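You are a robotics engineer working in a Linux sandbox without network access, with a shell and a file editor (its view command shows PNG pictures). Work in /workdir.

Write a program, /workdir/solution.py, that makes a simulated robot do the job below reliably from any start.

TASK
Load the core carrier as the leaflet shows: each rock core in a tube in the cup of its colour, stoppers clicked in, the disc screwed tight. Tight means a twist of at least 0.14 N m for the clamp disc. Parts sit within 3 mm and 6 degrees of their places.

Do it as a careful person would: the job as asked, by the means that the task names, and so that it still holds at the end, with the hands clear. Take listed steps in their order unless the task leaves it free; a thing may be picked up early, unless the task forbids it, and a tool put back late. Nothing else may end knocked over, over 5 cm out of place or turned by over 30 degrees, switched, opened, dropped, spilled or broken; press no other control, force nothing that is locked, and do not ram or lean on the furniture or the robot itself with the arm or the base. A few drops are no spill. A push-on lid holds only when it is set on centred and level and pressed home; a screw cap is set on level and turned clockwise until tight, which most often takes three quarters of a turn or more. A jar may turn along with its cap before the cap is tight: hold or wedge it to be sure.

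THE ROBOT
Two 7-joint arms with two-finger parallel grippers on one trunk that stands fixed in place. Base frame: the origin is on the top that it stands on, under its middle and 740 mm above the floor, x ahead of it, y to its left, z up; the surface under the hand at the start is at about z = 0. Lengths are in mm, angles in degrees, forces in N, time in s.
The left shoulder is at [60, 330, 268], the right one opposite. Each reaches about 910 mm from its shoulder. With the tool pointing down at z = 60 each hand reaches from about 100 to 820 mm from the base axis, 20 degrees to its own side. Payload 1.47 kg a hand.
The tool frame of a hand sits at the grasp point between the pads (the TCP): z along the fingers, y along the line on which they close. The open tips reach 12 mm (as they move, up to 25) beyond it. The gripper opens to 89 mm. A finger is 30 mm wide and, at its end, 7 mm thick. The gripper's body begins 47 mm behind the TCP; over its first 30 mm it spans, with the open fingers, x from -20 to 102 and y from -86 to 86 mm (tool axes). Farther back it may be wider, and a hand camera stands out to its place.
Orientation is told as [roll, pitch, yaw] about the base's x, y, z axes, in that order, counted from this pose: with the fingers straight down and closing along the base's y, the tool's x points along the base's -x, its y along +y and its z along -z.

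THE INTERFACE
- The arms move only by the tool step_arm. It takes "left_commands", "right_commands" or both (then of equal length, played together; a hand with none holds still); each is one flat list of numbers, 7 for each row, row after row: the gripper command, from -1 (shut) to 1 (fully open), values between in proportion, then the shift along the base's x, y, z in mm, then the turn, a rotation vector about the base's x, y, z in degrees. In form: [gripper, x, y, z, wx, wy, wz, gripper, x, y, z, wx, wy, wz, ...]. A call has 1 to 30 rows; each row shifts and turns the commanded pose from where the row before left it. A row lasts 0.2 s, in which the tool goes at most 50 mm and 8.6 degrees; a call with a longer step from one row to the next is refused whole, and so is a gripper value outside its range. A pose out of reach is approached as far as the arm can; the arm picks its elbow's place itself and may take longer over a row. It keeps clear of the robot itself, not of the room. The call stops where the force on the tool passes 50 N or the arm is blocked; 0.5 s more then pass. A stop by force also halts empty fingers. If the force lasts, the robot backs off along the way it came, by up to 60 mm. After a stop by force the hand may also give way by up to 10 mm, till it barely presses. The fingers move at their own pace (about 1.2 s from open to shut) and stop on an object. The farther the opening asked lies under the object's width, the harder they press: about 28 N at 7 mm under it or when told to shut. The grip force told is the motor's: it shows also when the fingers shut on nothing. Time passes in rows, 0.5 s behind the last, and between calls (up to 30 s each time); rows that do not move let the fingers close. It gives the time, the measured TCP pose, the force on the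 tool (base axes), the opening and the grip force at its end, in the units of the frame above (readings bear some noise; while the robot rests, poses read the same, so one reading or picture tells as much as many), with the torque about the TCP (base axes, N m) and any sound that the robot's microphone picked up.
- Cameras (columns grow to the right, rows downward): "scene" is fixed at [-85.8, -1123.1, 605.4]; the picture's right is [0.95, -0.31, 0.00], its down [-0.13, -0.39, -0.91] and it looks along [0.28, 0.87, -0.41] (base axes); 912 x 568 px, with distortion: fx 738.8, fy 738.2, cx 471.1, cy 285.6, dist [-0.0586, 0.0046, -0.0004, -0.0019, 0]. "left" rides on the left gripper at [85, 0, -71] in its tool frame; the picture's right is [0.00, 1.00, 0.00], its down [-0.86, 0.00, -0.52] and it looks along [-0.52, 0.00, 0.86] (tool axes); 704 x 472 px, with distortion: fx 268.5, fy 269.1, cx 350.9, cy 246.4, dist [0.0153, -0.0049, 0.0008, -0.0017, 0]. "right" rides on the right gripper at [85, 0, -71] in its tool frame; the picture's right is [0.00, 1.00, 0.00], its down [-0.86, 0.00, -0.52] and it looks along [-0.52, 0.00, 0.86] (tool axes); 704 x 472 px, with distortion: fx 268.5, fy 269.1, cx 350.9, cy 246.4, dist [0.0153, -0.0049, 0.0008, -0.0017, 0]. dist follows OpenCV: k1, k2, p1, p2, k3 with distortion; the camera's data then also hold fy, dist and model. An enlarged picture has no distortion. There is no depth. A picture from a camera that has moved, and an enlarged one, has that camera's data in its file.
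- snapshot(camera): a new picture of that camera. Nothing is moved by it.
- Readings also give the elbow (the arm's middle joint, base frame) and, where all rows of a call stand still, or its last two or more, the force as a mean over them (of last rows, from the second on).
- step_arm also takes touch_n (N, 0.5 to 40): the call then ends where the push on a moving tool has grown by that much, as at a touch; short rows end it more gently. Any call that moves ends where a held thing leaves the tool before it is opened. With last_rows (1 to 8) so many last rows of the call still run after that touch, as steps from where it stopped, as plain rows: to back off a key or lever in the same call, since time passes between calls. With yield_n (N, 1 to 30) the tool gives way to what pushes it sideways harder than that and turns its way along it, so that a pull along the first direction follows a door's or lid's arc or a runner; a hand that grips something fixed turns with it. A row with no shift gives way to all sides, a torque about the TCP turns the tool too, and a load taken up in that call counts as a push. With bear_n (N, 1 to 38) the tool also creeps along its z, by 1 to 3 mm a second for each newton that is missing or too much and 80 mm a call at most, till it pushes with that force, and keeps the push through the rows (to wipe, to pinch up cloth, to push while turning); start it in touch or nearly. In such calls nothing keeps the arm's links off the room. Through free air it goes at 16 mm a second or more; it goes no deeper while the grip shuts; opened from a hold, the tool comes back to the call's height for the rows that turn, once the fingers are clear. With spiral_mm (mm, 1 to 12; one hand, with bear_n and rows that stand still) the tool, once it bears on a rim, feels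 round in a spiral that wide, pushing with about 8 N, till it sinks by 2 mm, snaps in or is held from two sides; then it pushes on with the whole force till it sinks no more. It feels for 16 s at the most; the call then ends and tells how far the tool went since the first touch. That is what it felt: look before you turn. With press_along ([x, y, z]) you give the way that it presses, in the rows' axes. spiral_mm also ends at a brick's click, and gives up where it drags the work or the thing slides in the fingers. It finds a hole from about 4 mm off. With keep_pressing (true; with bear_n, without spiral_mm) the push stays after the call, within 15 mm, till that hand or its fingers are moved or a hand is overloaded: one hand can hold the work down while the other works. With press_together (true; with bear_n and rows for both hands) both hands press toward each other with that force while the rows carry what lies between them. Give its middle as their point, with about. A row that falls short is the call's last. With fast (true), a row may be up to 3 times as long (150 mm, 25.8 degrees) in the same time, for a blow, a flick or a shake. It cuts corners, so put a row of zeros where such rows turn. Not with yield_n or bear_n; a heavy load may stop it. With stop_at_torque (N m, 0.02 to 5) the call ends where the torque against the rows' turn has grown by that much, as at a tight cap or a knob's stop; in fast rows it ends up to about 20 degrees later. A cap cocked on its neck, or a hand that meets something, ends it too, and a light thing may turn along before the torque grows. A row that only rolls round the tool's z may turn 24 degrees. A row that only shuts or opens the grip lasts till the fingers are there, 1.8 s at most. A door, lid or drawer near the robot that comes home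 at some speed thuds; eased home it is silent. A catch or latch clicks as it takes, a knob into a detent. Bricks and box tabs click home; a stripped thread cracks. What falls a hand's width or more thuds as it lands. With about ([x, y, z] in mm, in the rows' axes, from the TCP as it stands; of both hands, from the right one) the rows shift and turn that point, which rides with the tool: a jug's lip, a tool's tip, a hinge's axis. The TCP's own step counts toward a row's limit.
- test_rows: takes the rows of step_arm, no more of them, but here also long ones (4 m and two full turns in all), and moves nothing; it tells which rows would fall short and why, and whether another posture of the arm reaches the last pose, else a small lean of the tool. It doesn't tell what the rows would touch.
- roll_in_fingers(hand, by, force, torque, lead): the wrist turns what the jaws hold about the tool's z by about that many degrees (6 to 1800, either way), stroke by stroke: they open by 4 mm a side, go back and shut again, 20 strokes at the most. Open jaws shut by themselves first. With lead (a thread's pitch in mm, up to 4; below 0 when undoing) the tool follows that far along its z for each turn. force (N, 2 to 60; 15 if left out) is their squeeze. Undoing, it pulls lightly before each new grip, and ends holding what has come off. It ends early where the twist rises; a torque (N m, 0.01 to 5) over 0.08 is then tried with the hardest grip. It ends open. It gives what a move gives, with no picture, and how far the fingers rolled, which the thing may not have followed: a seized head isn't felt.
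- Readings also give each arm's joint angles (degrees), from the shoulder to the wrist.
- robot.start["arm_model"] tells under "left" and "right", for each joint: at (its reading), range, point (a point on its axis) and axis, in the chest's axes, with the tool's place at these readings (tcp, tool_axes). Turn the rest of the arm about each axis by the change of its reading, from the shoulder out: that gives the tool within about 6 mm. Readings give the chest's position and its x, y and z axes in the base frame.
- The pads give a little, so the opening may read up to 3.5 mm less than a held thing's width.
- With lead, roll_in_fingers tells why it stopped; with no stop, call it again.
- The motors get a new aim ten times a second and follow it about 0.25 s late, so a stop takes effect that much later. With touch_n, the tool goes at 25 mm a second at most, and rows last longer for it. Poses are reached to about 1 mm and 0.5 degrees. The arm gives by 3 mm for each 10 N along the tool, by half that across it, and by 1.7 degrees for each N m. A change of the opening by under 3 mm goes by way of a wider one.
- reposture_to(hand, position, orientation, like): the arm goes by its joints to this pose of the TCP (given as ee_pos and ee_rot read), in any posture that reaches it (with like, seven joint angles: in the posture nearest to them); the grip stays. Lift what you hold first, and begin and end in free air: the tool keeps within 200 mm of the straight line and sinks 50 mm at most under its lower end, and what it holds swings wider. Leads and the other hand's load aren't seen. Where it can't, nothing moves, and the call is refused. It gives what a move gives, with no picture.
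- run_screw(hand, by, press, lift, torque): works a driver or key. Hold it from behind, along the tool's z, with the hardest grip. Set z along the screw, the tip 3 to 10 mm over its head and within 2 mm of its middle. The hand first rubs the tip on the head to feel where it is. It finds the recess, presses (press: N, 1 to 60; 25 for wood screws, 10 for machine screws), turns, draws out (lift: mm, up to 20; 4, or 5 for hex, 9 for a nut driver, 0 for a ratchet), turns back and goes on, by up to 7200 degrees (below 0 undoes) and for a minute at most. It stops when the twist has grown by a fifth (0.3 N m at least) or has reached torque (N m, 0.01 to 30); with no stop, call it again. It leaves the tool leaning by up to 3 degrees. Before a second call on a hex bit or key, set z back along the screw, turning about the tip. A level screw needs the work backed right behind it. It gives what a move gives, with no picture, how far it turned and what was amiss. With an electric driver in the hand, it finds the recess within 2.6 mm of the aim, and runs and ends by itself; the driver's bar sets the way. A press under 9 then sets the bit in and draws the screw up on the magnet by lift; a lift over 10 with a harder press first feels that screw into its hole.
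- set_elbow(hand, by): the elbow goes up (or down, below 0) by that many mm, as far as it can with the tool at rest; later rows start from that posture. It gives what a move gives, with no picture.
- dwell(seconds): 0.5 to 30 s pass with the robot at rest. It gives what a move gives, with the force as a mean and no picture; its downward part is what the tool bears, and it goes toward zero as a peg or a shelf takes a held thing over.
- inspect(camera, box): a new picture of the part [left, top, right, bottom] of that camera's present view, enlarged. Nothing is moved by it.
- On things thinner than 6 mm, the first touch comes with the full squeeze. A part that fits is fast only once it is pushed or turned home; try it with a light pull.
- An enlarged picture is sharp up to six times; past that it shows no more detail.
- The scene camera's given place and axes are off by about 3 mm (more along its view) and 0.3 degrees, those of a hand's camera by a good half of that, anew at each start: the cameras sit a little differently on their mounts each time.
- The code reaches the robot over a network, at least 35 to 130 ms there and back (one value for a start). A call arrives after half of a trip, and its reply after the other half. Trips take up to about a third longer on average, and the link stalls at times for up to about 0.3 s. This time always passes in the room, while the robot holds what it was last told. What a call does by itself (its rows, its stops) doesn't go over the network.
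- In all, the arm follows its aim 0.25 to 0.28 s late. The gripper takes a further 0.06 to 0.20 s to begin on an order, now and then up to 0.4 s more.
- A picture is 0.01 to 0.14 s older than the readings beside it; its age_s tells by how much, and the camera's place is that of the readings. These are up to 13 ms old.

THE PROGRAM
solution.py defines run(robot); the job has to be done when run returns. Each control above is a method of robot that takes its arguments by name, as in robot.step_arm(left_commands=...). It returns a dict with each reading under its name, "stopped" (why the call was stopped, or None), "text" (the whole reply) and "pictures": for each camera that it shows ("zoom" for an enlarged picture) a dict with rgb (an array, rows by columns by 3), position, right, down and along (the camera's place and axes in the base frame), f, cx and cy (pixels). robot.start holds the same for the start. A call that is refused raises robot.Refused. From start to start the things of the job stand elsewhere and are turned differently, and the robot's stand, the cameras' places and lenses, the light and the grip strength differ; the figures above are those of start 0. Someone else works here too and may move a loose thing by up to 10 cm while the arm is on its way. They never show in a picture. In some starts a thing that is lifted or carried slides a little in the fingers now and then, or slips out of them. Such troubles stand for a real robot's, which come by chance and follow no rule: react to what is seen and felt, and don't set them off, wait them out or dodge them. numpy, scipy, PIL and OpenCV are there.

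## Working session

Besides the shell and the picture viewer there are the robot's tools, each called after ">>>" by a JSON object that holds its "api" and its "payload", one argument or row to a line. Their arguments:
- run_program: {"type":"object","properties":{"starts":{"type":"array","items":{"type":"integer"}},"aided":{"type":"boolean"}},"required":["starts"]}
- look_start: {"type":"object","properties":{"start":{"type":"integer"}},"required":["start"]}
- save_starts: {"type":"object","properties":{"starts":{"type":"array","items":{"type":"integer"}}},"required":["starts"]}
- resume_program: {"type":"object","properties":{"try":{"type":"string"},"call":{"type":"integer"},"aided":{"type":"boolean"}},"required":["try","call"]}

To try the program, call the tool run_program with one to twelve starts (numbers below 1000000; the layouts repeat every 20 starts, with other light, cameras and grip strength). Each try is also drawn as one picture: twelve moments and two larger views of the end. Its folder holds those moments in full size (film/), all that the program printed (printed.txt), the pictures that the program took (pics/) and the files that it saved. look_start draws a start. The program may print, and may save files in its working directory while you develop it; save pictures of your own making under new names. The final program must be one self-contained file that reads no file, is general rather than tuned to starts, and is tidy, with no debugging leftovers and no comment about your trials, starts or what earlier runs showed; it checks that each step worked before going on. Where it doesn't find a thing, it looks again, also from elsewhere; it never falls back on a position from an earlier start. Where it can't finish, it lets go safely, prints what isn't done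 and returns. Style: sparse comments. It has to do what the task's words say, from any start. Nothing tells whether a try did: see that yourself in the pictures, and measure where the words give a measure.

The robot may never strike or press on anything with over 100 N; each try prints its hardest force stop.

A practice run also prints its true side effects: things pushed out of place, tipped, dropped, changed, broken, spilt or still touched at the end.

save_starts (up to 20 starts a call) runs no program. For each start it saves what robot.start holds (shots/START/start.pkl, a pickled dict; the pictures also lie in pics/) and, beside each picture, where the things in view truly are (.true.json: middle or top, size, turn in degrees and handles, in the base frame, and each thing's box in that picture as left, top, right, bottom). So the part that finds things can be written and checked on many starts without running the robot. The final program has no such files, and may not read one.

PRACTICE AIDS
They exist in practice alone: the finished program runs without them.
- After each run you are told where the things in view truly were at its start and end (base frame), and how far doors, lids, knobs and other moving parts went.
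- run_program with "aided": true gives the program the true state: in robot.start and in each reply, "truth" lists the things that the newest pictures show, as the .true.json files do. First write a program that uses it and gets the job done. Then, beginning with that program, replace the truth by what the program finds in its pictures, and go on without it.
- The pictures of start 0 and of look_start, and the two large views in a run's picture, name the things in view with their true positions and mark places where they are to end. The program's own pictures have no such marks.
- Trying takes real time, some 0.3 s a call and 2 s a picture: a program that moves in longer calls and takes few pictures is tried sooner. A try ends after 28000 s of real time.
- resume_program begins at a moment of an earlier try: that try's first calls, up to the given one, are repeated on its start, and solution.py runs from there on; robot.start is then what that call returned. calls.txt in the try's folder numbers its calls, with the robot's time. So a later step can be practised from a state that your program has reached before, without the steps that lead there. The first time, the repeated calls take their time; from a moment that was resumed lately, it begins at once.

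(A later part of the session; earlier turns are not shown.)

>>> {"api": "run_program", "payload": {
  "starts": [132,133,134,135,136,137,139,140,141,142]
}}

```text
start 132: the program ran to its end; ended at 656 s after 484 calls; force stops 0; side effects: none; picture: runs/062_start132/film.png
truly, at the start (base frame, mm): core tube middle [374.0, 135.0, 29.0], turned -21.0 degrees; red rock core middle [452.0, -86.0, 22.0], turned 53.0 degrees; core tube middle [461.0, 93.0, 29.0], turned 34.0 degrees; core tube middle [152.0, -142.0, 29.0], turned 175.0 degrees; white rock core middle [409.0, 1.0, 22.0], turned -120.0 degrees; core tube middle [181.0, 160.0, 29.0], turned -36.0 degrees; green rock core middle [205.0, -180.0, 22.0], turned 72.0 degrees; tube stopper middle [166.0, 253.0, 10.0], turned 56.0 degrees; tube stopper middle [174.0, 330.0, 10.0], turned -48.0 degrees; tube stopper middle [359.0, 267.0, 10.0], turned -168.0 degrees; tube stopper middle [185.0, 8.0, 10.0], turned 139.0 degrees; clamp disc middle [291.0, -75.0, 12.0], turned -65.0 degrees; core carrier leaflet middle [607.0, 29.0, 133.0], turned -92.0 degrees
truly, at the end (base frame, mm): core tube middle [300.0, 24.0, 35.0], turned -21.0 degrees; red rock core middle [351.0, 25.0, 32.0], turned 9.0 degrees; core tube middle [351.0, 76.0, 35.0], turned 49.0 degrees; black rock core middle [351.0, 75.0, 32.0], turned -119.0 degrees; core tube middle [299.0, 76.0, 35.0], turned -112.0 degrees; white rock core middle [299.0, 75.0, 32.0], turned -65.0 degrees; core tube middle [350.0, 24.0, 35.0], turned -156.0 degrees; green rock core middle [299.0, 24.0, 32.0], turned 69.0 degrees; tube stopper middle [300.0, 24.0, 67.0], turned -49.0 degrees; tube stopper middle [299.0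, 76.0, 67.0], turned -94.0 degrees; tube stopper middle [350.0, 24.0, 67.0], turned 163.0 degrees; tube stopper middle [351.0, 76.0, 67.0], turned 99.0 degrees; clamp disc middle [325.0, 50.0, 88.0], turned -54.0 degrees
The carrier is loaded and clamped.

start 133: the program ran to its end; ended at 686 s after 542 calls; force stops 0; side effects: none; picture: runs/062_start133/film.png
truly, at the start (base frame, mm): red rock core middle [323.0, -290.0, 22.0], turned -129.0 degrees; core tube middle [392.0, 89.0, 29.0], turned 62.0 degrees; black rock core middle [309.0, -25.0, 22.0], turned 92.0 degrees; core tube middle [227.0, 117.0, 29.0], turned -93.0 degrees; white rock core middle [252.0, -206.0, 22.0], turned -153.0 degrees; core tube middle [267.0, 31.0, 29.0], turned -19.0 degrees; green rock core middle [323.0, -175.0, 22.0], turned -131.0 degrees; tube stopper middle [118.0, 166.0, 10.0], turned 156.0 degrees; tube stopper middle [394.0, 169.0, 10.0], turned -21.0 degrees; tube stopper middle [427.0, 4.0, 10.0], turned 45.0 degrees; clamp disc middle [306.0, -427.0, 12.0], turned 91.0 degrees; core carrier leaflet middle [566.0, -66.0, 133.0], turned -89.0 degrees
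truly, at the end (base frame, mm): core tube middle [249.0, -75.0, 35.0], turned 90.0 degrees; red rock core middle [301.0, -126.0, 32.0], turned -167.0 degrees; core tube middle [300.0, -125.0, 35.0], turned -29.0 degrees; black rock core middle [300.0, -74.0, 32.0], turned 102.0 degrees; core tube middle [250.0, -126.0, 35.0], turned -122.0 degrees; white rock core middle [250.0, -75.0, 32.0], turned -142.0 degrees; green rock core middle [250.0, -126.0, 32.0], turned -143.0 degrees; tube stopper middle [300.0, -125.0, 67.0], turned -173.0 degrees; tube stopper middle [249.0, -75.0, 67.0], turned -36.0 degrees; tube stopper middle [250.0, -126.0, 67.0], turned -1.0 degrees; clamp disc middle [275.0, -100.0, 88.0], turned 150.0 degrees
The carrier is loaded and clamped.

start 134: the program ran to its end; ended at 709 s after 532 calls; force stops 0; side effects: none; picture: runs/062_start134/film.png
truly, at the start (base frame, mm): core tube middle [326.0, -166.0, 29.0], turned 6.0 degrees; red rock core middle [381.0, -340.0, 22.0], turned 117.0 degrees; core tube middle [167.0, -54.0, 29.0], turned -30.0 degrees; black rock core middle [436.0, -187.0, 22.0], turned -43.0 degrees; core tube middle [388.0, -181.0, 29.0], turned -72.0 degrees; white rock core middle [367.0, -272.0, 22.0], turned 38.0 degrees; core tube middle [407.0, -43.0, 29.0], turned -26.0 degrees; green rock core middle [200.0, -125.0, 22.0], turned -93.0 degrees; tube stopper middle [362.0, 186.0, 10.0], turned 38.0 degrees; tube stopper middle [135.0, 99.0, 10.0], turned -85.0 degrees; tube stopper middle [345.0, 131.0, 10.0], turned -17.0 degrees; tube stopper middle [190.0, -200.0, 10.0], turned 46.0 degrees; clamp disc middle [93.0, -155.0, 12.0], turned 2.0 degrees; core carrier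 leaflet middle [614.0, -31.0, 133.0], turned -88.0 degrees
truly, at the end (base frame, mm): core tube middle [350.0, -24.0, 35.0], turned 22.0 degrees; red rock core middle [350.0, -75.0, 32.0], turned 107.0 degrees; core tube middle [299.0, -75.0, 35.0], turned -60.0 degrees; black rock core middle [349.0, -24.0, 32.0], turned -5.0 degrees; core tube middle [299.0, -24.0, 35.0], turned 33.0 degrees; white rock core middle [300.0, -23.0, 32.0], turned 124.0 degrees; core tube middle [350.0, -76.0, 35.0], turned 63.0 degrees; green rock core middle [300.0, -75.0, 32.0], turned -117.0 degrees; tube stopper middle [300.0, -24.0, 67.0], turned 23.0 degrees; tube stopper middle [299.0, -75.0, 67.0], turned -115.0 degrees; tube stopper middle [350.0, -76.0, 67.0], turned -17.0 degrees; tube stopper middle [350.0, -24.0, 67.0], turned 47.0 degrees; clamp disc middle [325.0, -50.0, 88.0], turned -29.0 degrees
The carrier is loaded and clamped.

start 135: the program ran to its end; ended at 649 s after 494 calls; force stops 0; side effects: none; picture: runs/062_start135/film.png
truly, at the start (base frame, mm): core tube middle [163.0, -214.0, 29.0], turned -158.0 degrees; red rock core middle [224.0, 38.0, 22.0], turned -139.0 degrees; core tube middle [441.0, 154.0, 29.0], turned -96.0 degrees; black rock core middle [200.0, 100.0, 22.0], turned 176.0 degrees; core tube middle [357.0, -138.0, 29.0], turned 122.0 degrees; white rock core middle [422.0, -95.0, 22.0], turned -131.0 degrees; core tube middle [464.0, 251.0, 29.0], turned 132.0 degrees; green rock core middle [204.0, -60.0, 22.0], turned 104.0 degrees; tube stopper middle [468.0, -25.0, 10.0], turned 91.0 degrees; tube stopper middle [304.0, 53.0, 10.0], turned 139.0 degrees; tube stopper middle [389.0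, 55.0, 10.0], turned 114.0 degrees; tube stopper middle [169.0, 187.0, 10.0], turned -15.0 degrees; clamp disc middle [364.0, -237.0, 12.0], turned -116.0 degrees; core carrier leaflet middle [613.0, -49.0, 133.0], turned -89.0 degrees
truly, at the end (base frame, mm): core tube middle [299.0, -75.0, 35.0], turned -159.0 degrees; red rock core middle [350.0, -75.0, 32.0], turned 146.0 degrees; core tube middle [299.0, -25.0, 35.0], turned -112.0 degrees; black rock core middle [351.0, -24.0, 32.0], turned 147.0 degrees; core tube middle [350.0, -24.0, 35.0], turned 137.0 degrees; white rock core middle [299.0, -25.0, 32.0], turned -60.0 degrees; core tube middle [351.0, -75.0, 35.0], turned 87.0 degrees; green rock core middle [300.0, -75.0, 32.0], turned 87.0 degrees; tube stopper middle [351.0, -75.0, 67.0], turned 166.0 degrees; tube stopper middle [350.0, -24.0, 67.0], turned 124.0 degrees; tube stopper middle [299.0, -75.0, 67.0], turned 115.0 degrees; clamp disc middle [325.0, -50.0, 88.0], turned 121.0 degrees
The carrier is loaded and clamped.

start 136: the program ran to its end; ended at 689 s after 519 calls; force stops 0; side effects: none; picture: runs/062_start136/film.png
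truly, at the start (base frame, mm): core tube middle [447.0, -92.0, 29.0], turned -52.0 degrees; red rock core middle [153.0, -276.0, 22.0], turned 96.0 degrees; core tube middle [415.0, 60.0, 29.0], turned -20.0 degrees; black rock core middle [464.0, -189.0, 22.0], turned -6.0 degrees; core tube middle [478.0, 108.0, 29.0], turned -109.0 degrees; white rock core middle [298.0, 13.0, 22.0], turned -109.0 degrees; core tube middle [186.0, -187.0, 29.0], turned -71.0 degrees; green rock core middle [402.0, -147.0, 22.0], turned -162.0 degrees; tube stopper middle [404.0, 185.0, 10.0], turned -20.0 degrees; tube stopper middle [256.0, -289.0, 10.0], turned -45.0 degrees; clamp disc middle [459.0, -436.0, 12.0], turned 60.0 degrees; core carrier leaflet middle [619.0, -143.0, 133.0], turned -89.0 degrees
truly, at the end (base frame, mm): core tube middle [299.0, -176.0, 35.0], turned -58.0 degrees; red rock core middle [351.0, -175.0, 32.0], turned 34.0 degrees; core tube middle [350.0, -124.0, 35.0], turned -35.0 degrees; black rock core middle [351.0, -123.0, 32.0], turned 10.0 degrees; core tube middle [300.0, -125.0, 35.0], turned -110.0 degrees; white rock core middle [300.0, -124.0, 32.0], turned -112.0 degrees; core tube middle [351.0, -175.0, 35.0], turned -39.0 degrees; green rock core middle [299.0, -176.0, 32.0], turned -164.0 degrees; tube stopper middle [300.0, -125.0, 67.0], turned -4.0 degrees; tube stopper middle [351.0, -175.0, 67.0], turned -144.0 degrees; tube stopper middle [299.0, -176.0, 67.0], turned 78.0 degrees; clamp disc middle [325.0, -150.0, 88.0], turned 117.0 degrees
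The carrier is loaded and clamped.

start 137: the program ran to its end; ended at 626 s after 438 calls; force stops 0; side effects: none; picture: runs/062_start137/film.png
truly, at the start (base frame, mm): core tube middle [215.0, 305.0, 29.0], turned -94.0 degrees; red rock core middle [405.0, -70.0, 22.0], turned -104.0 degrees; core tube middle [424.0, 112.0, 29.0], turned -171.0 degrees; black rock core middle [253.0, -287.0, 22.0], turned -5.0 degrees; core tube middle [255.0, 361.0, 29.0], turned 65.0 degrees; white rock core middle [99.0, -173.0, 22.0], turned -176.0 degrees; core tube middle [222.0, 19.0, 29.0], turned -104.0 degrees; green rock core middle [362.0, -32.0, 22.0], turned 2.0 degrees; tube stopper middle [351.0, 348.0, 10.0], turned -166.0 degrees; tube stopper middle [390.0, 172.0, 10.0], turned -51.0 degrees; tube stopper middle [384.0, 290.0, 10.0], turned -129.0 degrees; tube stopper middle [149.0, -43.0, 10.0], turned 23.0 degrees; clamp disc middle [254.0, -97.0, 12.0], turned 45.0 degrees; core carrier leaflet middle [613.0, 36.0, 133.0], turned -91.0 degrees
truly, at the end (base frame, mm): core tube middle [351.0, 25.0, 35.0], turned -123.0 degrees; red rock core middle [351.0, 25.0, 32.0], turned -97.0 degrees; core tube middle [350.0, 75.0, 35.0], turned -156.0 degrees; black rock core middle [351.0, 76.0, 32.0], turned 149.0 degrees; core tube middle [300.0, 76.0, 35.0], turned 5.0 degrees; white rock core middle [301.0, 76.0, 32.0], turned 121.0 degrees; core tube middle [300.0, 25.0, 35.0], turned -104.0 degrees; green rock core middle [300.0, 24.0, 32.0], turned -55.0 degrees; tube stopper middle [351.0, 25.0, 67.0], turned 149.0 degrees; tube stopper middle [300.0, 25.0, 67.0], turned -155.0 degrees; tube stopper middle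 [350.0, 75.0, 67.0], turned -84.0 degrees; tube stopper middle [300.0, 76.0, 67.0], turned 53.0 degrees; clamp disc middle [325.0, 50.0, 88.0], turned 35.0 degrees
The carrier is loaded and clamped.

start 139: the program ran to its end; ended at 844 s after 630 calls; force stops 0; side effects: none; picture: runs/062_start139/film.png
truly, at the start (base frame, mm): core tube middle [90.0, -132.0, 29.0], turned -167.0 degrees; red rock core middle [290.0, -254.0, 22.0], turned 63.0 degrees; core tube middle [326.0, -168.0, 29.0], turned 76.0 degrees; black rock core middle [258.0, -31.0, 22.0], turned -68.0 degrees; core tube middle [132.0, -244.0, 29.0], turned -23.0 degrees; white rock core middle [172.0, -473.0, 22.0], turned 75.0 degrees; core tube middle [351.0, 117.0, 29.0], turned -78.0 degrees; green rock core middle [48.0, -224.0, 22.0], turned 175.0 degrees; tube stopper middle [-23.0, -123.0, 10.0], turned -160.0 degrees; tube stopper middle [219.0, 149.0, 10.0], turned 91.0 degrees; tube stopper middle [234.0, 53.0, 10.0], turned 141.0 degrees; tube stopper middle [112.0, 113.0, 10.0], turned -124.0 degrees; clamp disc middle [218.0, -347.0, 12.0], turned 166.0 degrees; core carrier leaflet middle [511.0, -171.0, 133.0], turned -90.0 degrees
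truly, at the end (base frame, mm): core tube middle [200.0, -175.0, 35.0], turned 179.0 degrees; red rock core middle [250.0, -174.0, 32.0], turned 19.0 degrees; core tube middle [251.0, -125.0, 35.0], turned 91.0 degrees; black rock core middle [250.0, -125.0, 32.0], turned -77.0 degrees; core tube middle [250.0, -175.0, 35.0], turned -85.0 degrees; white rock core middle [200.0, -125.0, 32.0], turned -106.0 degrees; core tube middle [200.0, -124.0, 35.0], turned 117.0 degrees; tube stopper middle [200.0, -175.0, 67.0], turned -130.0 degrees; tube stopper middle [200.0, -124.0, 67.0], turned 1.0 degrees; tube stopper middle [250.0, -175.0, 67.0], turned -64.0 degrees; clamp disc middle [225.0, -150.0, 88.0], turned -135.0 degrees
Trying again: the stopper is not between the fingers
The carrier is loaded and clamped.

start 140: the program ran to its end; ended at 664 s after 524 calls; force stops 0; side effects: none; picture: runs/062_start140/film.png
truly, at the start (base frame, mm): core tube middle [242.0, 213.0, 29.0], turned 106.0 degrees; red rock core middle [404.0, -4.0, 22.0], turned 14.0 degrees; core tube middle [468.0, 37.0, 29.0], turned 140.0 degrees; black rock core middle [265.0, -213.0, 22.0], turned 125.0 degrees; core tube middle [452.0, 267.0, 29.0], turned -48.0 degrees; white rock core middle [270.0, -256.0, 22.0], turned 45.0 degrees; core tube middle [222.0, 67.0, 29.0], turned -47.0 degrees; green rock core middle [275.0, -129.0, 22.0], turned 121.0 degrees; tube stopper middle [211.0, 161.0, 10.0], turned 31.0 degrees; tube stopper middle [393.0, 56.0, 10.0], turned -133.0 degrees; tube stopper middle [223.0, -78.0, 10.0], turned -105.0 degrees; tube stopper middle [423.0, -154.0, 10.0], turned -44.0 degrees; clamp disc middle [362.0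, -305.0, 12.0], turned 81.0 degrees; core carrier leaflet middle [614.0, -50.0, 133.0], turned -90.0 degrees
truly, at the end (base frame, mm): core tube middle [299.0, -24.0, 35.0], turned 90.0 degrees; red rock core middle [350.0, -76.0, 32.0], turned -8.0 degrees; core tube middle [299.0, -75.0, 35.0], turned 140.0 degrees; black rock core middle [351.0, -24.0, 32.0], turned 92.0 degrees; core tube middle [350.0, -75.0, 35.0], turned -79.0 degrees; white rock core middle [299.0, -24.0, 32.0], turned 75.0 degrees; core tube middle [351.0, -24.0, 35.0], turned -76.0 degrees; green rock core middle [300.0, -75.0, 32.0], turned 77.0 degrees; tube stopper middle [351.0, -24.0, 67.0], turned 1.0 degrees; tube stopper middle [299.0, -24.0, 67.0], turned -133.0 degrees; tube stopper middle [350.0, -75.0, 67.0], turned -89.0 degrees; tube stopper middle [299.0, -75.0, 67.0], turned -29.0 degrees; clamp disc middle [325.0, -50.0, 88.0], turned 115.0 degrees
Trying again: the disc slipped out of the fingers
The carrier is loaded and clamped.

start 141: the program ran to its end; ended at 595 s after 437 calls; force stops 0; side effects: none; picture: runs/062_start141/film.png
truly, at the start (base frame, mm): core tube middle [164.0, -70.0, 29.0], turned -167.0 degrees; red rock core middle [245.0, -183.0, 22.0], turned -169.0 degrees; core tube middle [246.0, -3.0, 29.0], turned 34.0 degrees; black rock core middle [358.0, -170.0, 22.0], turned -143.0 degrees; core tube middle [413.0, -14.0, 29.0], turned -92.0 degrees; white rock core middle [401.0, 29.0, 22.0], turned 111.0 degrees; core tube middle [441.0, -79.0, 29.0], turned -16.0 degrees; green rock core middle [51.0, -90.0, 22.0], turned -103.0 degrees; tube stopper middle [151.0, 0.0, 10.0], turned -174.0 degrees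; tube stopper middle [89.0, 102.0, 10.0], turned 41.0 degrees; tube stopper middle [282.0, 126.0, 10.0], turned -64.0 degrees; tube stopper middle [458.0, -168.0, 10.0], turned 141.0 degrees; clamp disc middle [511.0, -319.0, 12.0], turned 54.0 degrees; core carrier leaflet middle [604.0, -17.0, 133.0], turned -89.0 degrees
truly, at the end (base frame, mm): core tube middle [351.0, -25.0, 35.0], turned 163.0 degrees; red rock core middle [350.0, -75.0, 32.0], turned 131.0 degrees; core tube middle [299.0, -76.0, 35.0], turned 19.0 degrees; black rock core middle [351.0, -25.0, 32.0], turned -118.0 degrees; core tube middle [350.0, -75.0, 35.0], turned 149.0 degrees; white rock core middle [300.0, -25.0, 32.0], turned 177.0 degrees; core tube middle [300.0, -24.0, 35.0], turned 89.0 degrees; green rock core middle [299.0, -77.0, 32.0], turned -6.0 degrees; tube stopper middle [351.0, -25.0, 67.0], turned 171.0 degrees; tube stopper middle [350.0, -75.0, 67.0], turned -109.0 degrees; tube stopper middle [300.0, -24.0, 67.0], turned 12.0 degrees; tube stopper middle [299.0, -76.0, 67.0], turned 140.0 degrees; clamp disc middle [325.0, -50.0, 88.0], turned 90.0 degrees
The carrier is loaded and clamped.

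start 142: the program ran to its end; ended at 616 s after 453 calls; force stops 0; side effects: none; picture: runs/062_start142/film.png
truly, at the start (base frame, mm): core tube middle [147.0, -96.0, 29.0], turned -82.0 degrees; red rock core middle [448.0, -220.0, 22.0], turned 123.0 degrees; core tube middle [422.0, 24.0, 29.0], turned 122.0 degrees; black rock core middle [268.0, -162.0, 22.0], turned 17.0 degrees; core tube middle [368.0, 53.0, 29.0], turned 104.0 degrees; white rock core middle [448.0, -133.0, 22.0], turned -72.0 degrees; core tube middle [94.0, 48.0, 29.0], turned -25.0 degrees; green rock core middle [223.0, -44.0, 22.0], turned 19.0 degrees; tube stopper middle [277.0, 48.0, 10.0], turned -122.0 degrees; tube stopper middle [268.0, 217.0, 10.0], turned 138.0 degrees; tube stopper middle [485.0, 41.0, 10.0], turned 100.0 degrees; tube stopper middle [407.0, 106.0, 10.0], turned -75.0 degrees; clamp disc middle [311.0, -331.0, 12.0], turned -46.0 degrees; core carrier leaflet middle [614.0, -50.0, 133.0], turned -90.0 degrees
truly, at the end (base frame, mm): core tube middle [351.0, -75.0, 35.0], turned -53.0 degrees; core tube middle [299.0, -75.0, 35.0], turned 121.0 degrees; black rock core middle [350.0, -24.0, 32.0], turned -24.0 degrees; core tube middle [350.0, -25.0, 35.0], turned 105.0 degrees; white rock core middle [300.0, -24.0, 32.0], turned 7.0 degrees; core tube middle [300.0, -24.0, 35.0], turned -69.0 degrees; green rock core middle [299.0, -75.0, 32.0], turned -15.0 degrees; tube stopper middle [350.0, -25.0, 67.0], turned -137.0 degrees; tube stopper middle [300.0, -24.0, 67.0], turned 18.0 degrees; tube stopper middle [351.0, -75.0, 67.0], turned 85.0 degrees; tube stopper middle [299.0, -75.0, 67.0], turned -75.0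 degrees; clamp disc middle [325.0, -50.0, 88.0], turned -12.0 degrees
The carrier is loaded and clamped.
```

```bash
cd /workdir; cat chk.py; python chk.py runs/062_start133 runs/062_start135 runs/062_start136 runs/062_start139 runs/062_start142
```

```text
# last zoom picture before the first stopper is fetched is hard to know: show the zooms round the 4th core and the last one
import sys,cv2,glob,os,numpy as np
rows=[]
for d in sys.argv[1:]:
    fs=sorted(glob.glob(d+'/pics/*zoom.png'),key=lambda f:int(os.path.basename(f).split('_')[0]))
    def orange(f):
        a=cv2.imread(f).astype(float)+4; h,w=a.shape[:2]; a=a[h//2-20:h//2+20,w//2-20:w//2+20]
        return ((np.log(a[...,2]/a[...,1])>0.35)&(np.log(a[...,1]/a[...,0])>0.45)).mean()
    i=next(k for k,f in enumerate(fs) if k>20 and orange(f)>0.6)
    ims=[]
    for f in (fs[i-9],fs[i-5],fs[i-1],fs[-1]):
        a=cv2.resize(cv2.imread(f),(360,240),interpolation=cv2.INTER_AREA); cv2.putText(a,d[-3:]+' '+os.path.basename(f)[:3],(5,22),0,0.7,(255,255,255),2); ims.append(a)
    rows.append(np.hstack(ims))
cv2.imwrite('pics/z.png',np.vstack(rows))
```

View /workdir/pics/z.png

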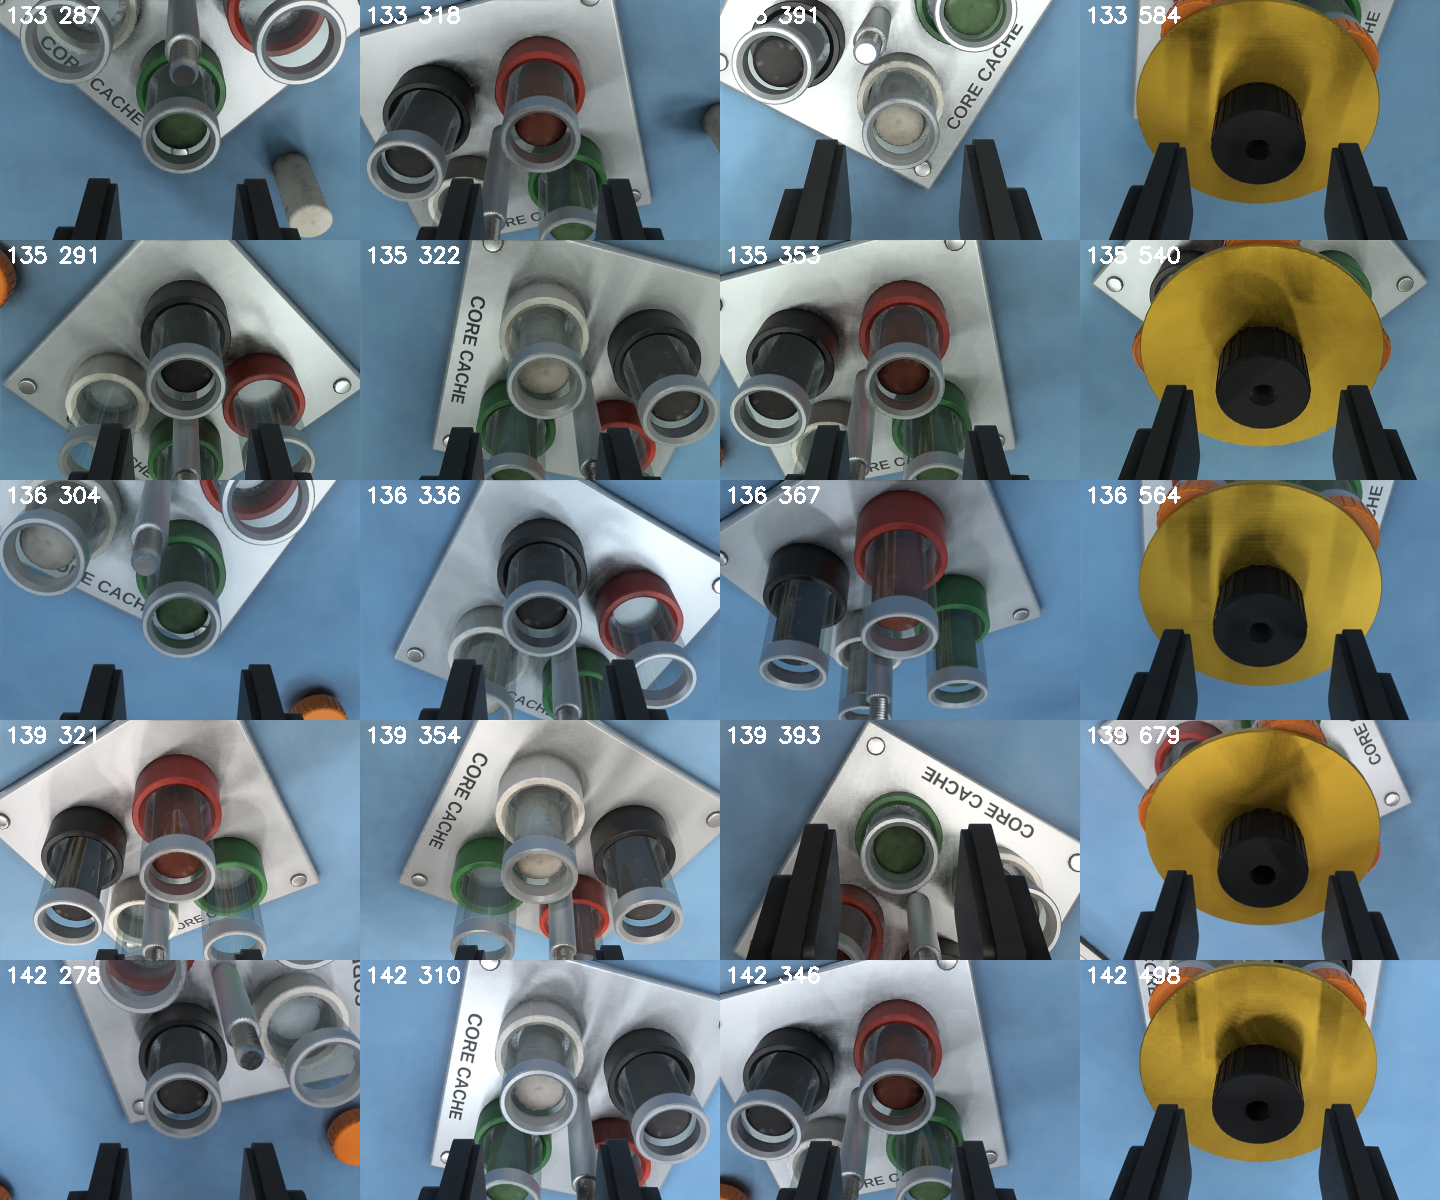

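```bash
cd /workdir && cat > chk2.py <<'E'
import sys,cv2,glob,os,numpy as np
rows=[]
for d in sys.argv[1:]:
    fs=sorted(glob.glob(d+'/pics/*zoom.png'),key=lambda f:int(os.path.basename(f).split('_')[0]))
    ims=[]
    for f in (fs[-17],fs[-13],fs[-9],fs[-5]):
        a=cv2.resize(cv2.imread(f),(330,220),interpolation=cv2.INTER_AREA); cv2.putText(a,d[-3:]+' '+os.path.basename(f)[:3],(5,22),0,0.7,(255,255,255),2); ims.append(a)
    rows.append(np.hstack(ims))
cv2.imwrite('pics/z2.png',np.vstack(rows))
E
python chk2.py runs/062_start133 runs/062_start135 runs/062_start136 runs/062_start139
```

```text
(no output)
```

View /workdir/pics/z2.png

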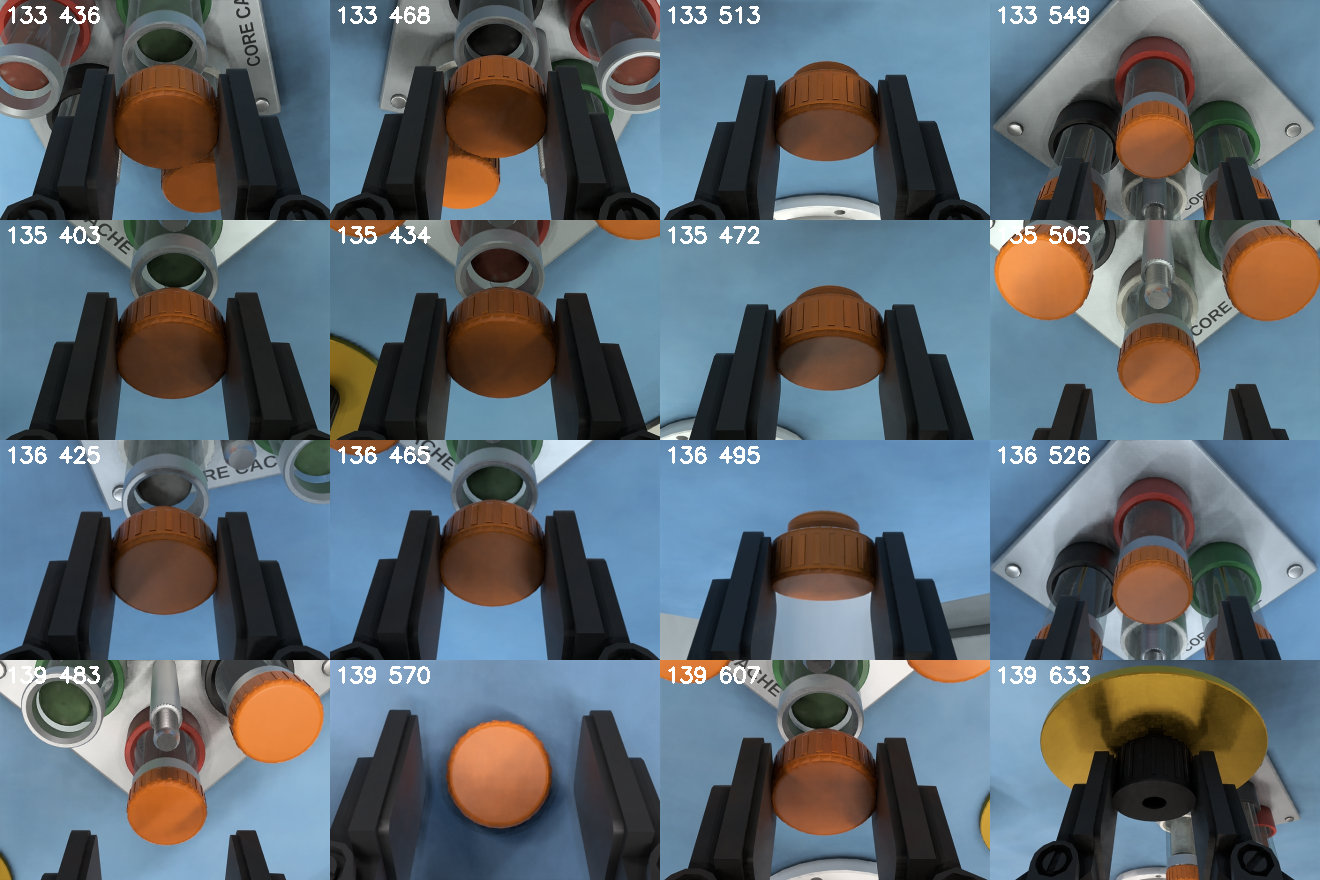

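```bash
cd /workdir; md5sum solution.py final_5.py
```

```text
700cead40e41dc1f2d58ac9f5e3c5385  solution.py
700cead40e41dc1f2d58ac9f5e3c5385  final_5.py
```

>>> {"api": "run_program", "payload": {
  "starts": [143,144,145,146,147,148,149,150,151,158]
}}

```text
start 143: the program ran to its end; ended at 604 s after 441 calls; force stops 0; side effects: none; picture: runs/063_start143/film.png
truly, at the start (base frame, mm): core tube middle [230.0, 244.0, 29.0], turned 25.0 degrees; red rock core middle [229.0, -164.0, 22.0], turned -35.0 degrees; core tube middle [143.0, 175.0, 29.0], turned -65.0 degrees; black rock core middle [426.0, -235.0, 22.0], turned 87.0 degrees; core tube middle [43.0, -121.0, 29.0], turned 64.0 degrees; white rock core middle [358.0, -32.0, 22.0], turned 125.0 degrees; core tube middle [365.0, 31.0, 29.0], turned -53.0 degrees; green rock core middle [265.0, -213.0, 22.0], turned -127.0 degrees; tube stopper middle [286.0, 173.0, 10.0], turned -55.0 degrees; tube stopper middle [190.0, 26.0, 10.0], turned 40.0 degrees; tube stopper middle [309.0, 26.0, 10.0], turned 154.0 degrees; tube stopper middle [451.0, 238.0, 10.0], turned 176.0 degrees; clamp disc middle [236.0, -321.0, 12.0], turned 106.0 degrees; core carrier leaflet middle [564.0, -50.0, 133.0], turned -90.0 degrees
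truly, at the end (base frame, mm): core tube middle [301.0, -75.0, 35.0], turned 55.0 degrees; red rock core middle [302.0, -75.0, 32.0], turned 28.0 degrees; core tube middle [250.0, -24.0, 35.0], turned 101.0 degrees; white rock core middle [249.0, -24.0, 32.0], turned -177.0 degrees; core tube middle [250.0, -75.0, 35.0], turned -38.0 degrees; green rock core middle [249.0, -75.0, 32.0], turned -97.0 degrees; tube stopper middle [250.0, -75.0, 67.0], turned 10.0 degrees; tube stopper middle [250.0, -24.0, 67.0], turned 146.0 degrees; clamp disc middle [275.0, -50.0, 88.0], turned 166.0 degrees
The carrier is loaded and clamped.

start 144: the program ran to its end; ended at 1131 s after 819 calls; force stops 0; side effects: none; picture: runs/063_start144/film.png
truly, at the start (base frame, mm): core tube middle [180.0, 297.0, 29.0], turned -132.0 degrees; red rock core middle [342.0, -80.0, 22.0], turned -13.0 degrees; core tube middle [368.0, 390.0, 29.0], turned -106.0 degrees; core tube middle [241.0, 216.0, 29.0], turned -129.0 degrees; white rock core middle [440.0, -90.0, 22.0], turned 107.0 degrees; core tube middle [255.0, 291.0, 29.0], turned 147.0 degrees; tube stopper middle [351.0, 450.0, 10.0], turned 101.0 degrees; tube stopper middle [522.0, 270.0, 10.0], turned 69.0 degrees; tube stopper middle [433.0, 130.0, 10.0], turned 161.0 degrees; tube stopper middle [196.0, 111.0, 10.0], turned -112.0 degrees; clamp disc middle [409.0, -273.0, 12.0], turned 58.0 degrees; core carrier leaflet middle [611.0, -8.0, 133.0], turned -89.0 degrees
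truly, at the end (base frame, mm): core tube middle [299.0, 24.0, 35.0], turned 130.0 degrees; red rock core middle [350.0, 24.0, 32.0], turned 4.0 degrees; core tube middle [351.0, 24.0, 35.0], turned 30.0 degrees; black rock core middle [351.0, 75.0, 32.0], turned 89.0 degrees; core tube middle [299.0, 76.0, 35.0], turned -142.0 degrees; white rock core middle [299.0, 75.0, 32.0], turned -172.0 degrees; core tube middle [351.0, 76.0, 35.0], turned 100.0 degrees; green rock core middle [299.0, 24.0, 32.0], turned 69.0 degrees; tube stopper middle [351.0, 24.0, 67.0], turned 10.0 degrees; tube stopper middle [299.0, 24.0, 67.0], turned 124.0 degrees; tube stopper middle [299.0, 76.0, 67.0], turned 146.0 degrees; tube stopper middle [351.0, 76.0, 67.0], turned -142.0 degrees; clamp disc middle [325.0, 50.0, 88.0], turned 104.0 degrees
Trying again: the tube slipped out of the fingers
Trying again: the tube slipped out of the fingers
Trying again: the green slipped out of the fingers
The carrier is loaded and clamped.

start 145: the program ran to its end; ended at 668 s after 490 calls; force stops 0; side effects: none; picture: runs/063_start145/film.png
truly, at the start (base frame, mm): core tube middle [292.0, 62.0, 29.0], turned 131.0 degrees; red rock core middle [229.0, -319.0, 22.0], turned -179.0 degrees; core tube middle [383.0, 29.0, 29.0], turned -143.0 degrees; black rock core middle [279.0, -359.0, 22.0], turned 166.0 degrees; core tube middle [420.0, 304.0, 29.0], turned 167.0 degrees; white rock core middle [159.0, -24.0, 22.0], turned -147.0 degrees; core tube middle [310.0, 359.0, 29.0], turned -136.0 degrees; green rock core middle [222.0, 96.0, 22.0], turned 143.0 degrees; tube stopper middle [174.0, 293.0, 10.0], turned -54.0 degrees; tube stopper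 middle [374.0, 83.0, 10.0], turned 1.0 degrees; tube stopper middle [441.0, -91.0, 10.0], turned -130.0 degrees; tube stopper middle [426.0, 86.0, 10.0], turned 72.0 degrees; clamp disc middle [318.0, -219.0, 12.0], turned -113.0 degrees; core carrier leaflet middle [614.0, -50.0, 133.0], turned -90.0 degrees
truly, at the end (base frame, mm): core tube middle [300.0, -76.0, 35.0], turned 116.0 degrees; red rock core middle [351.0, -76.0, 32.0], turned 160.0 degrees; core tube middle [350.0, -25.0, 35.0], turned -145.0 degrees; black rock core middle [349.0, -25.0, 32.0], turned -146.0 degrees; core tube middle [351.0, -75.0, 35.0], turned 123.0 degrees; white rock core middle [299.0, -24.0, 32.0], turned -137.0 degrees; core tube middle [300.0, -24.0, 35.0], turned 178.0 degrees; green rock core middle [300.0, -76.0, 32.0], turned 98.0 degrees; tube stopper middle [300.0, -24.0, 67.0], turned -84.0 degrees; tube stopper middle [300.0, -76.0, 67.0], turned 1.0 degrees; tube stopper middle [350.0, -25.0, 67.0], turned -115.0 degrees; tube stopper middle [351.0, -75.0, 67.0], turned 162.0 degrees; clamp disc middle [325.0, -50.0, 88.0], turned -98.0 degrees
The carrier is loaded and clamped.

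start 146: the program ran to its end; ended at 679 s after 473 calls; force stops 0; side effects: none; picture: runs/063_start146/film.png
truly, at the start (base frame, mm): core tube middle [355.0, 247.0, 29.0], turned -64.0 degrees; red rock core middle [333.0, -278.0, 22.0], turned 99.0 degrees; black rock core middle [344.0, -157.0, 22.0], turned 4.0 degrees; core tube middle [455.0, 151.0, 29.0], turned -51.0 degrees; white rock core middle [356.0, -47.0, 22.0], turned -177.0 degrees; core tube middle [464.0, 298.0, 29.0], turned -71.0 degrees; green rock core middle [404.0, -94.0, 22.0], turned -22.0 degrees; tube stopper middle [201.0, 88.0, 10.0], turned -132.0 degrees; tube stopper middle [382.0, 166.0, 10.0], turned -126.0 degrees; tube stopper middle [324.0, 128.0, 10.0], turned 66.0 degrees; tube stopper middle [405.0, 84.0, 10.0], turned 57.0 degrees; clamp disc middle [168.0, -135.0, 12.0], turned -162.0 degrees; core carrier leaflet middle [610.0, 64.0, 133.0], turned -88.0 degrees
truly, at the end (base frame, mm): core tube middle [351.0, 25.0, 35.0], turned -92.0 degrees; red rock core middle [351.0, 25.0, 32.0], turned 177.0 degrees; core tube middle [299.0, 25.0, 35.0], turned -19.0 degrees; black rock core middle [350.0, 76.0, 32.0], turned 75.0 degrees; core tube middle [300.0, 76.0, 35.0], turned -79.0 degrees; white rock core middle [300.0, 76.0, 32.0], turned -173.0 degrees; core tube middle [350.0, 76.0, 35.0], turned -42.0 degrees; green rock core middle [299.0, 25.0, 32.0], turned -74.0 degrees; tube stopper middle [350.0, 76.0, 67.0], turned -163.0 degrees; tube stopper middle [351.0, 25.0, 67.0], turned -141.0 degrees; tube stopper middle [299.0, 25.0, 67.0], turned 36.0 degrees; tube stopper middle [300.0, 76.0, 67.0], turned 148.0 degrees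; clamp disc middle [325.0, 50.0, 88.0], turned 79.0 degrees
The carrier is loaded and clamped.

start 147: the program ran to its end; ended at 658 s after 496 calls; force stops 0; side effects: none; picture: runs/063_start147/film.png
truly, at the start (base frame, mm): core tube middle [353.0, 171.0, 29.0], turned 84.0 degrees; red rock core middle [54.0, -144.0, 22.0], turned -60.0 degrees; core tube middle [337.0, 90.0, 29.0], turned 85.0 degrees; black rock core middle [259.0, -139.0, 22.0], turned -29.0 degrees; core tube middle [182.0, 332.0, 29.0], turned 74.0 degrees; white rock core middle [155.0, 78.0, 22.0], turned -155.0 degrees; core tube middle [385.0, 248.0, 29.0], turned -22.0 degrees; green rock core middle [153.0, -154.0, 22.0], turned 156.0 degrees; tube stopper middle [307.0, 415.0, 10.0], turned -123.0 degrees; tube stopper middle [262.0, 214.0, 10.0], turned 170.0 degrees; tube stopper middle [212.0, 94.0, 10.0], turned -107.0 degrees; tube stopper middle [149.0, -77.0, 10.0], turned 75.0 degrees; clamp disc middle [233.0, -307.0, 12.0], turned -162.0 degrees; core carrier leaflet middle [540.0, -36.0, 133.0], turned -92.0 degrees
truly, at the end (base frame, mm): core tube middle [300.0, 26.0, 35.0], turned 86.0 degrees; red rock core middle [300.0, -25.0, 32.0], turned 25.0 degrees; core tube middle [250.0, -26.0, 35.0], turned 84.0 degrees; black rock core middle [300.0, 25.0, 32.0], turned -66.0 degrees; core tube middle [249.0, 26.0, 35.0], turned 28.0 degrees; white rock core middle [249.0, 25.0, 32.0], turned -135.0 degrees; core tube middle [300.0, -26.0, 35.0], turned -52.0 degrees; tube stopper middle [250.0, -26.0, 67.0], turned 87.0 degrees; tube stopper middle [300.0, 26.0, 67.0], turned -115.0 degrees; tube stopper middle [300.0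, -26.0, 67.0], turned -77.0 degrees; tube stopper middle [249.0, 26.0, 67.0], turned 105.0 degrees; clamp disc middle [275.0, 0.0, 88.0], turned -103.0 degrees
The carrier is loaded and clamped.

start 148: the program ran to its end; ended at 653 s after 476 calls; force stops 0; side effects: none; picture: runs/063_start148/film.png
truly, at the start (base frame, mm): core tube middle [364.0, 15.0, 29.0], turned 166.0 degrees; red rock core middle [139.0, -441.0, 22.0], turned -65.0 degrees; core tube middle [298.0, -26.0, 29.0], turned -95.0 degrees; black rock core middle [438.0, -241.0, 22.0], turned -84.0 degrees; core tube middle [363.0, 177.0, 29.0], turned 90.0 degrees; white rock core middle [298.0, -337.0, 22.0], turned 39.0 degrees; core tube middle [454.0, -154.0, 29.0], turned 44.0 degrees; green rock core middle [207.0, -21.0, 22.0], turned -82.0 degrees; tube stopper middle [468.0, 141.0, 10.0], turned 108.0 degrees; tube stopper middle [401.0, -55.0, 10.0], turned -36.0 degrees; tube stopper middle [200.0, 39.0, 10.0], turned 147.0 degrees; tube stopper middle [250.0, 104.0, 10.0], turned 141.0 degrees; core carrier leaflet middle [610.0, -124.0, 133.0], turned -93.0 degrees
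truly, at the end (base frame, mm): core tube middle [300.0, -175.0, 35.0], turned 152.0 degrees; red rock core middle [351.0, -176.0, 32.0], turned -43.0 degrees; core tube middle [350.0, -175.0, 35.0], turned 175.0 degrees; black rock core middle [350.0, -124.0, 32.0], turned -72.0 degrees; core tube middle [299.0, -124.0, 35.0], turned 78.0 degrees; white rock core middle [300.0, -124.0, 32.0], turned 16.0 degrees; core tube middle [350.0, -125.0, 35.0], turned 45.0 degrees; green rock core middle [299.0, -175.0, 32.0], turned -129.0 degrees; tube stopper middle [350.0, -175.0, 67.0], turned 17.0 degrees; tube stopper middle [350.0, -125.0, 67.0], turned -36.0 degrees; tube stopper middle [300.0, -175.0, 67.0], turned 117.0 degrees; tube stopper middle [299.0, -124.0, 67.0], turned 36.0 degrees; clamp disc middle [325.0, -150.0, 88.0], turned 8.0 degrees
The carrier is loaded and clamped.

start 149: the program ran to its end; ended at 655 s after 472 calls; force stops 0; side effects: none; picture: runs/063_start149/film.png
truly, at the start (base frame, mm): core tube middle [403.0, 216.0, 29.0], turned 172.0 degrees; red rock core middle [459.0, 27.0, 22.0], turned 32.0 degrees; core tube middle [353.0, 99.0, 29.0], turned 113.0 degrees; black rock core middle [341.0, 168.0, 22.0], turned -66.0 degrees; core tube middle [185.0, 253.0, 29.0], turned -59.0 degrees; white rock core middle [399.0, -207.0, 22.0], turned -21.0 degrees; core tube middle [302.0, -133.0, 29.0], turned 114.0 degrees; green rock core middle [285.0, -204.0, 22.0], turned -80.0 degrees; tube stopper middle [204.0, -1.0, 10.0], turned 36.0 degrees; tube stopper middle [254.0, 253.0, 10.0], turned 109.0 degrees; tube stopper middle [405.0, -1.0, 10.0], turned -10.0 degrees; tube stopper middle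 [416.0, -68.0, 10.0], turned 161.0 degrees; clamp disc middle [336.0, -319.0, 12.0], turned -168.0 degrees; core carrier leaflet middle [614.0, 62.0, 133.0], turned -88.0 degrees
truly, at the end (base frame, mm): core tube middle [351.0, -26.0, 35.0], turned 142.0 degrees; red rock core middle [350.0, -25.0, 32.0], turned 5.0 degrees; core tube middle [300.0, -26.0, 35.0], turned 97.0 degrees; black rock core middle [350.0, 26.0, 32.0], turned -130.0 degrees; core tube middle [300.0, 26.0, 35.0], turned -76.0 degrees; white rock core middle [300.0, 25.0, 32.0], turned 76.0 degrees; core tube middle [350.0, 26.0, 35.0], turned 120.0 degrees; green rock core middle [301.0, -26.0, 32.0], turned -63.0 degrees; tube stopper middle [350.0, 26.0, 67.0], turned 21.0 degrees; tube stopper middle [300.0, 26.0, 67.0], turned -11.0 degrees; tube stopper middle [351.0, -26.0, 67.0], turned 111.0 degrees; clamp disc middle [325.0, 0.0, 88.0], turned -122.0 degrees
The carrier is loaded and clamped.

start 150: the program ran to its end; ended at 646 s after 455 calls; force stops 0; side effects: none; picture: runs/063_start150/film.png
truly, at the start (base frame, mm): core tube middle [177.0, 273.0, 29.0], turned 142.0 degrees; red rock core middle [249.0, 159.0, 22.0], turned 167.0 degrees; core tube middle [198.0, 213.0, 29.0], turned -64.0 degrees; black rock core middle [299.0, 125.0, 22.0], turned 171.0 degrees; core tube middle [239.0, 437.0, 29.0], turned -117.0 degrees; white rock core middle [269.0, -75.0, 22.0], turned 32.0 degrees; core tube middle [195.0, -65.0, 29.0], turned 78.0 degrees; green rock core middle [429.0, -25.0, 22.0], turned -62.0 degrees; tube stopper middle [303.0, 297.0, 10.0], turned 103.0 degrees; tube stopper middle [302.0, 352.0, 10.0], turned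 31.0 degrees; tube stopper middle [383.0, 48.0, 10.0], turned -72.0 degrees; tube stopper middle [340.0, 219.0, 10.0], turned -68.0 degrees; clamp disc middle [285.0, -292.0, 12.0], turned 10.0 degrees; core carrier leaflet middle [570.0, 57.0, 133.0], turned -91.0 degrees
truly, at the end (base frame, mm): core tube middle [250.0, 76.0, 35.0], turned 126.0 degrees; red rock core middle [300.0, 24.0, 32.0], turned 171.0 degrees; core tube middle [250.0, 25.0, 35.0], turned 18.0 degrees; black rock core middle [300.0, 75.0, 32.0], turned 99.0 degrees; core tube middle [300.0, 25.0, 35.0], turned 169.0 degrees; white rock core middle [249.0, 75.0, 32.0], turned 44.0 degrees; core tube middle [300.0, 76.0, 35.0], turned 79.0 degrees; green rock core middle [249.0, 24.0, 32.0], turned -112.0 degrees; tube stopper middle [300.0, 76.0, 67.0], turned -2.0 degrees; tube stopper middle [250.0, 25.0, 67.0], turned -104.0 degrees; tube stopper middle [250.0, 76.0, 67.0], turned -98.0 degrees; clamp disc middle [275.0, 50.0, 88.0], turned 54.0 degrees
The carrier is loaded and clamped.

start 151: the program ran to its end; ended at 667 s after 505 calls; force stops 0; side effects: none; picture: runs/063_start151/film.png
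truly, at the start (base frame, mm): core tube middle [419.0, 108.0, 29.0], turned -6.0 degrees; red rock core middle [220.0, 243.0, 22.0], turned 17.0 degrees; core tube middle [159.0, 520.0, 29.0], turned -61.0 degrees; black rock core middle [228.0, 181.0, 22.0], turned -54.0 degrees; core tube middle [438.0, 408.0, 29.0], turned 106.0 degrees; white rock core middle [436.0, 234.0, 22.0], turned -132.0 degrees; core tube middle [301.0, 138.0, 29.0], turned -163.0 degrees; green rock core middle [446.0, -31.0, 22.0], turned -139.0 degrees; tube stopper middle [346.0, 394.0, 10.0], turned -64.0 degrees; tube stopper middle [446.0, 554.0, 10.0], turned 167.0 degrees; tube stopper middle [414.0, 483.0, 10.0], turned 34.0 degrees; tube stopper middle [374.0, 169.0, 10.0], turned -25.0 degrees; clamp disc middle [123.0, -46.0, 12.0], turned 70.0 degrees; core carrier leaflet middle [606.0, 232.0, 133.0], turned -91.0 degrees
truly, at the end (base frame, mm): core tube middle [350.0, 225.0, 35.0], turned 8.0 degrees; red rock core middle [351.0, 225.0, 32.0], turned 17.0 degrees; core tube middle [300.0, 276.0, 35.0], turned -166.0 degrees; black rock core middle [350.0, 275.0, 32.0], turned 14.0 degrees; core tube middle [350.0, 276.0, 35.0], turned 136.0 degrees; white rock core middle [300.0, 276.0, 32.0], turned -137.0 degrees; core tube middle [300.0, 224.0, 35.0], turned -104.0 degrees; green rock core middle [300.0, 225.0, 32.0], turned -82.0 degrees; tube stopper middle [300.0, 224.0, 67.0], turned -34.0 degrees; tube stopper middle [350.0, 276.0, 67.0], turned 32.0 degrees; tube stopper middle [300.0, 276.0, 67.0], turned -41.0 degrees; tube stopper middle [350.0, 225.0, 67.0], turned -40.0 degrees; clamp disc middle [325.0, 250.0, 88.0], turned 138.0 degrees
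The carrier is loaded and clamped.

start 158: the program ran to its end; ended at 1212 s after 921 calls; force stops 0; side effects: none; picture: runs/063_start158/film.png
truly, at the start (base frame, mm): core tube middle [148.0, 154.0, 29.0], turned -141.0 degrees; red rock core middle [28.0, -91.0, 22.0], turned 42.0 degrees; core tube middle [293.0, 251.0, 29.0], turned -98.0 degrees; black rock core middle [71.0, -222.0, 22.0], turned 20.0 degrees; core tube middle [327.0, 142.0, 29.0], turned -10.0 degrees; white rock core middle [167.0, 49.0, 22.0], turned 62.0 degrees; core tube middle [380.0, 363.0, 29.0], turned 116.0 degrees; green rock core middle [173.0, -30.0, 22.0], turned -159.0 degrees; tube stopper middle [32.0, 114.0, 10.0], turned -172.0 degrees; tube stopper middle [244.0, 118.0, 10.0], turned -61.0 degrees; tube stopper middle [287.0, -98.0, 10.0], turned 71.0 degrees; tube stopper middle [276.0, -177.0, 10.0], turned -98.0 degrees; clamp disc middle [266.0, -279.0, 12.0], turned 102.0 degrees; core carrier leaflet middle [534.0, 37.0, 133.0], turned -93.0 degrees
truly, at the end (base frame, mm): core tube middle [300.0, 26.0, 35.0], turned -84.0 degrees; red rock core middle [300.0, -26.0, 32.0], turned -45.0 degrees; core tube middle [301.0, -26.0, 35.0], turned -120.0 degrees; black rock core middle [300.0, 25.0, 32.0], turned -68.0 degrees; core tube middle [250.0, -26.0, 35.0], turned -11.0 degrees; white rock core middle [249.0, 26.0, 32.0], turned 97.0 degrees; core tube middle [249.0, 26.0, 35.0], turned 54.0 degrees; green rock core middle [249.0, -26.0, 32.0], turned -180.0 degrees; tube stopper middle [300.0, 26.0, 67.0], turned 68.0 degrees; tube stopper middle [249.0, 26.0, 67.0], turned -58.0 degrees; tube stopper middle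 [301.0, -26.0, 67.0], turned 86.0 degrees; tube stopper middle [250.0, -26.0, 67.0], turned -173.0 degrees; clamp disc middle [275.0, 0.0, 88.0], turned 124.0 degrees
Trying again: the left hand fell 8 mm short: None
Trying again: the black slipped out of the fingers
Trying again: the red slipped out of the fingers
The carrier is loaded and clamped.
```

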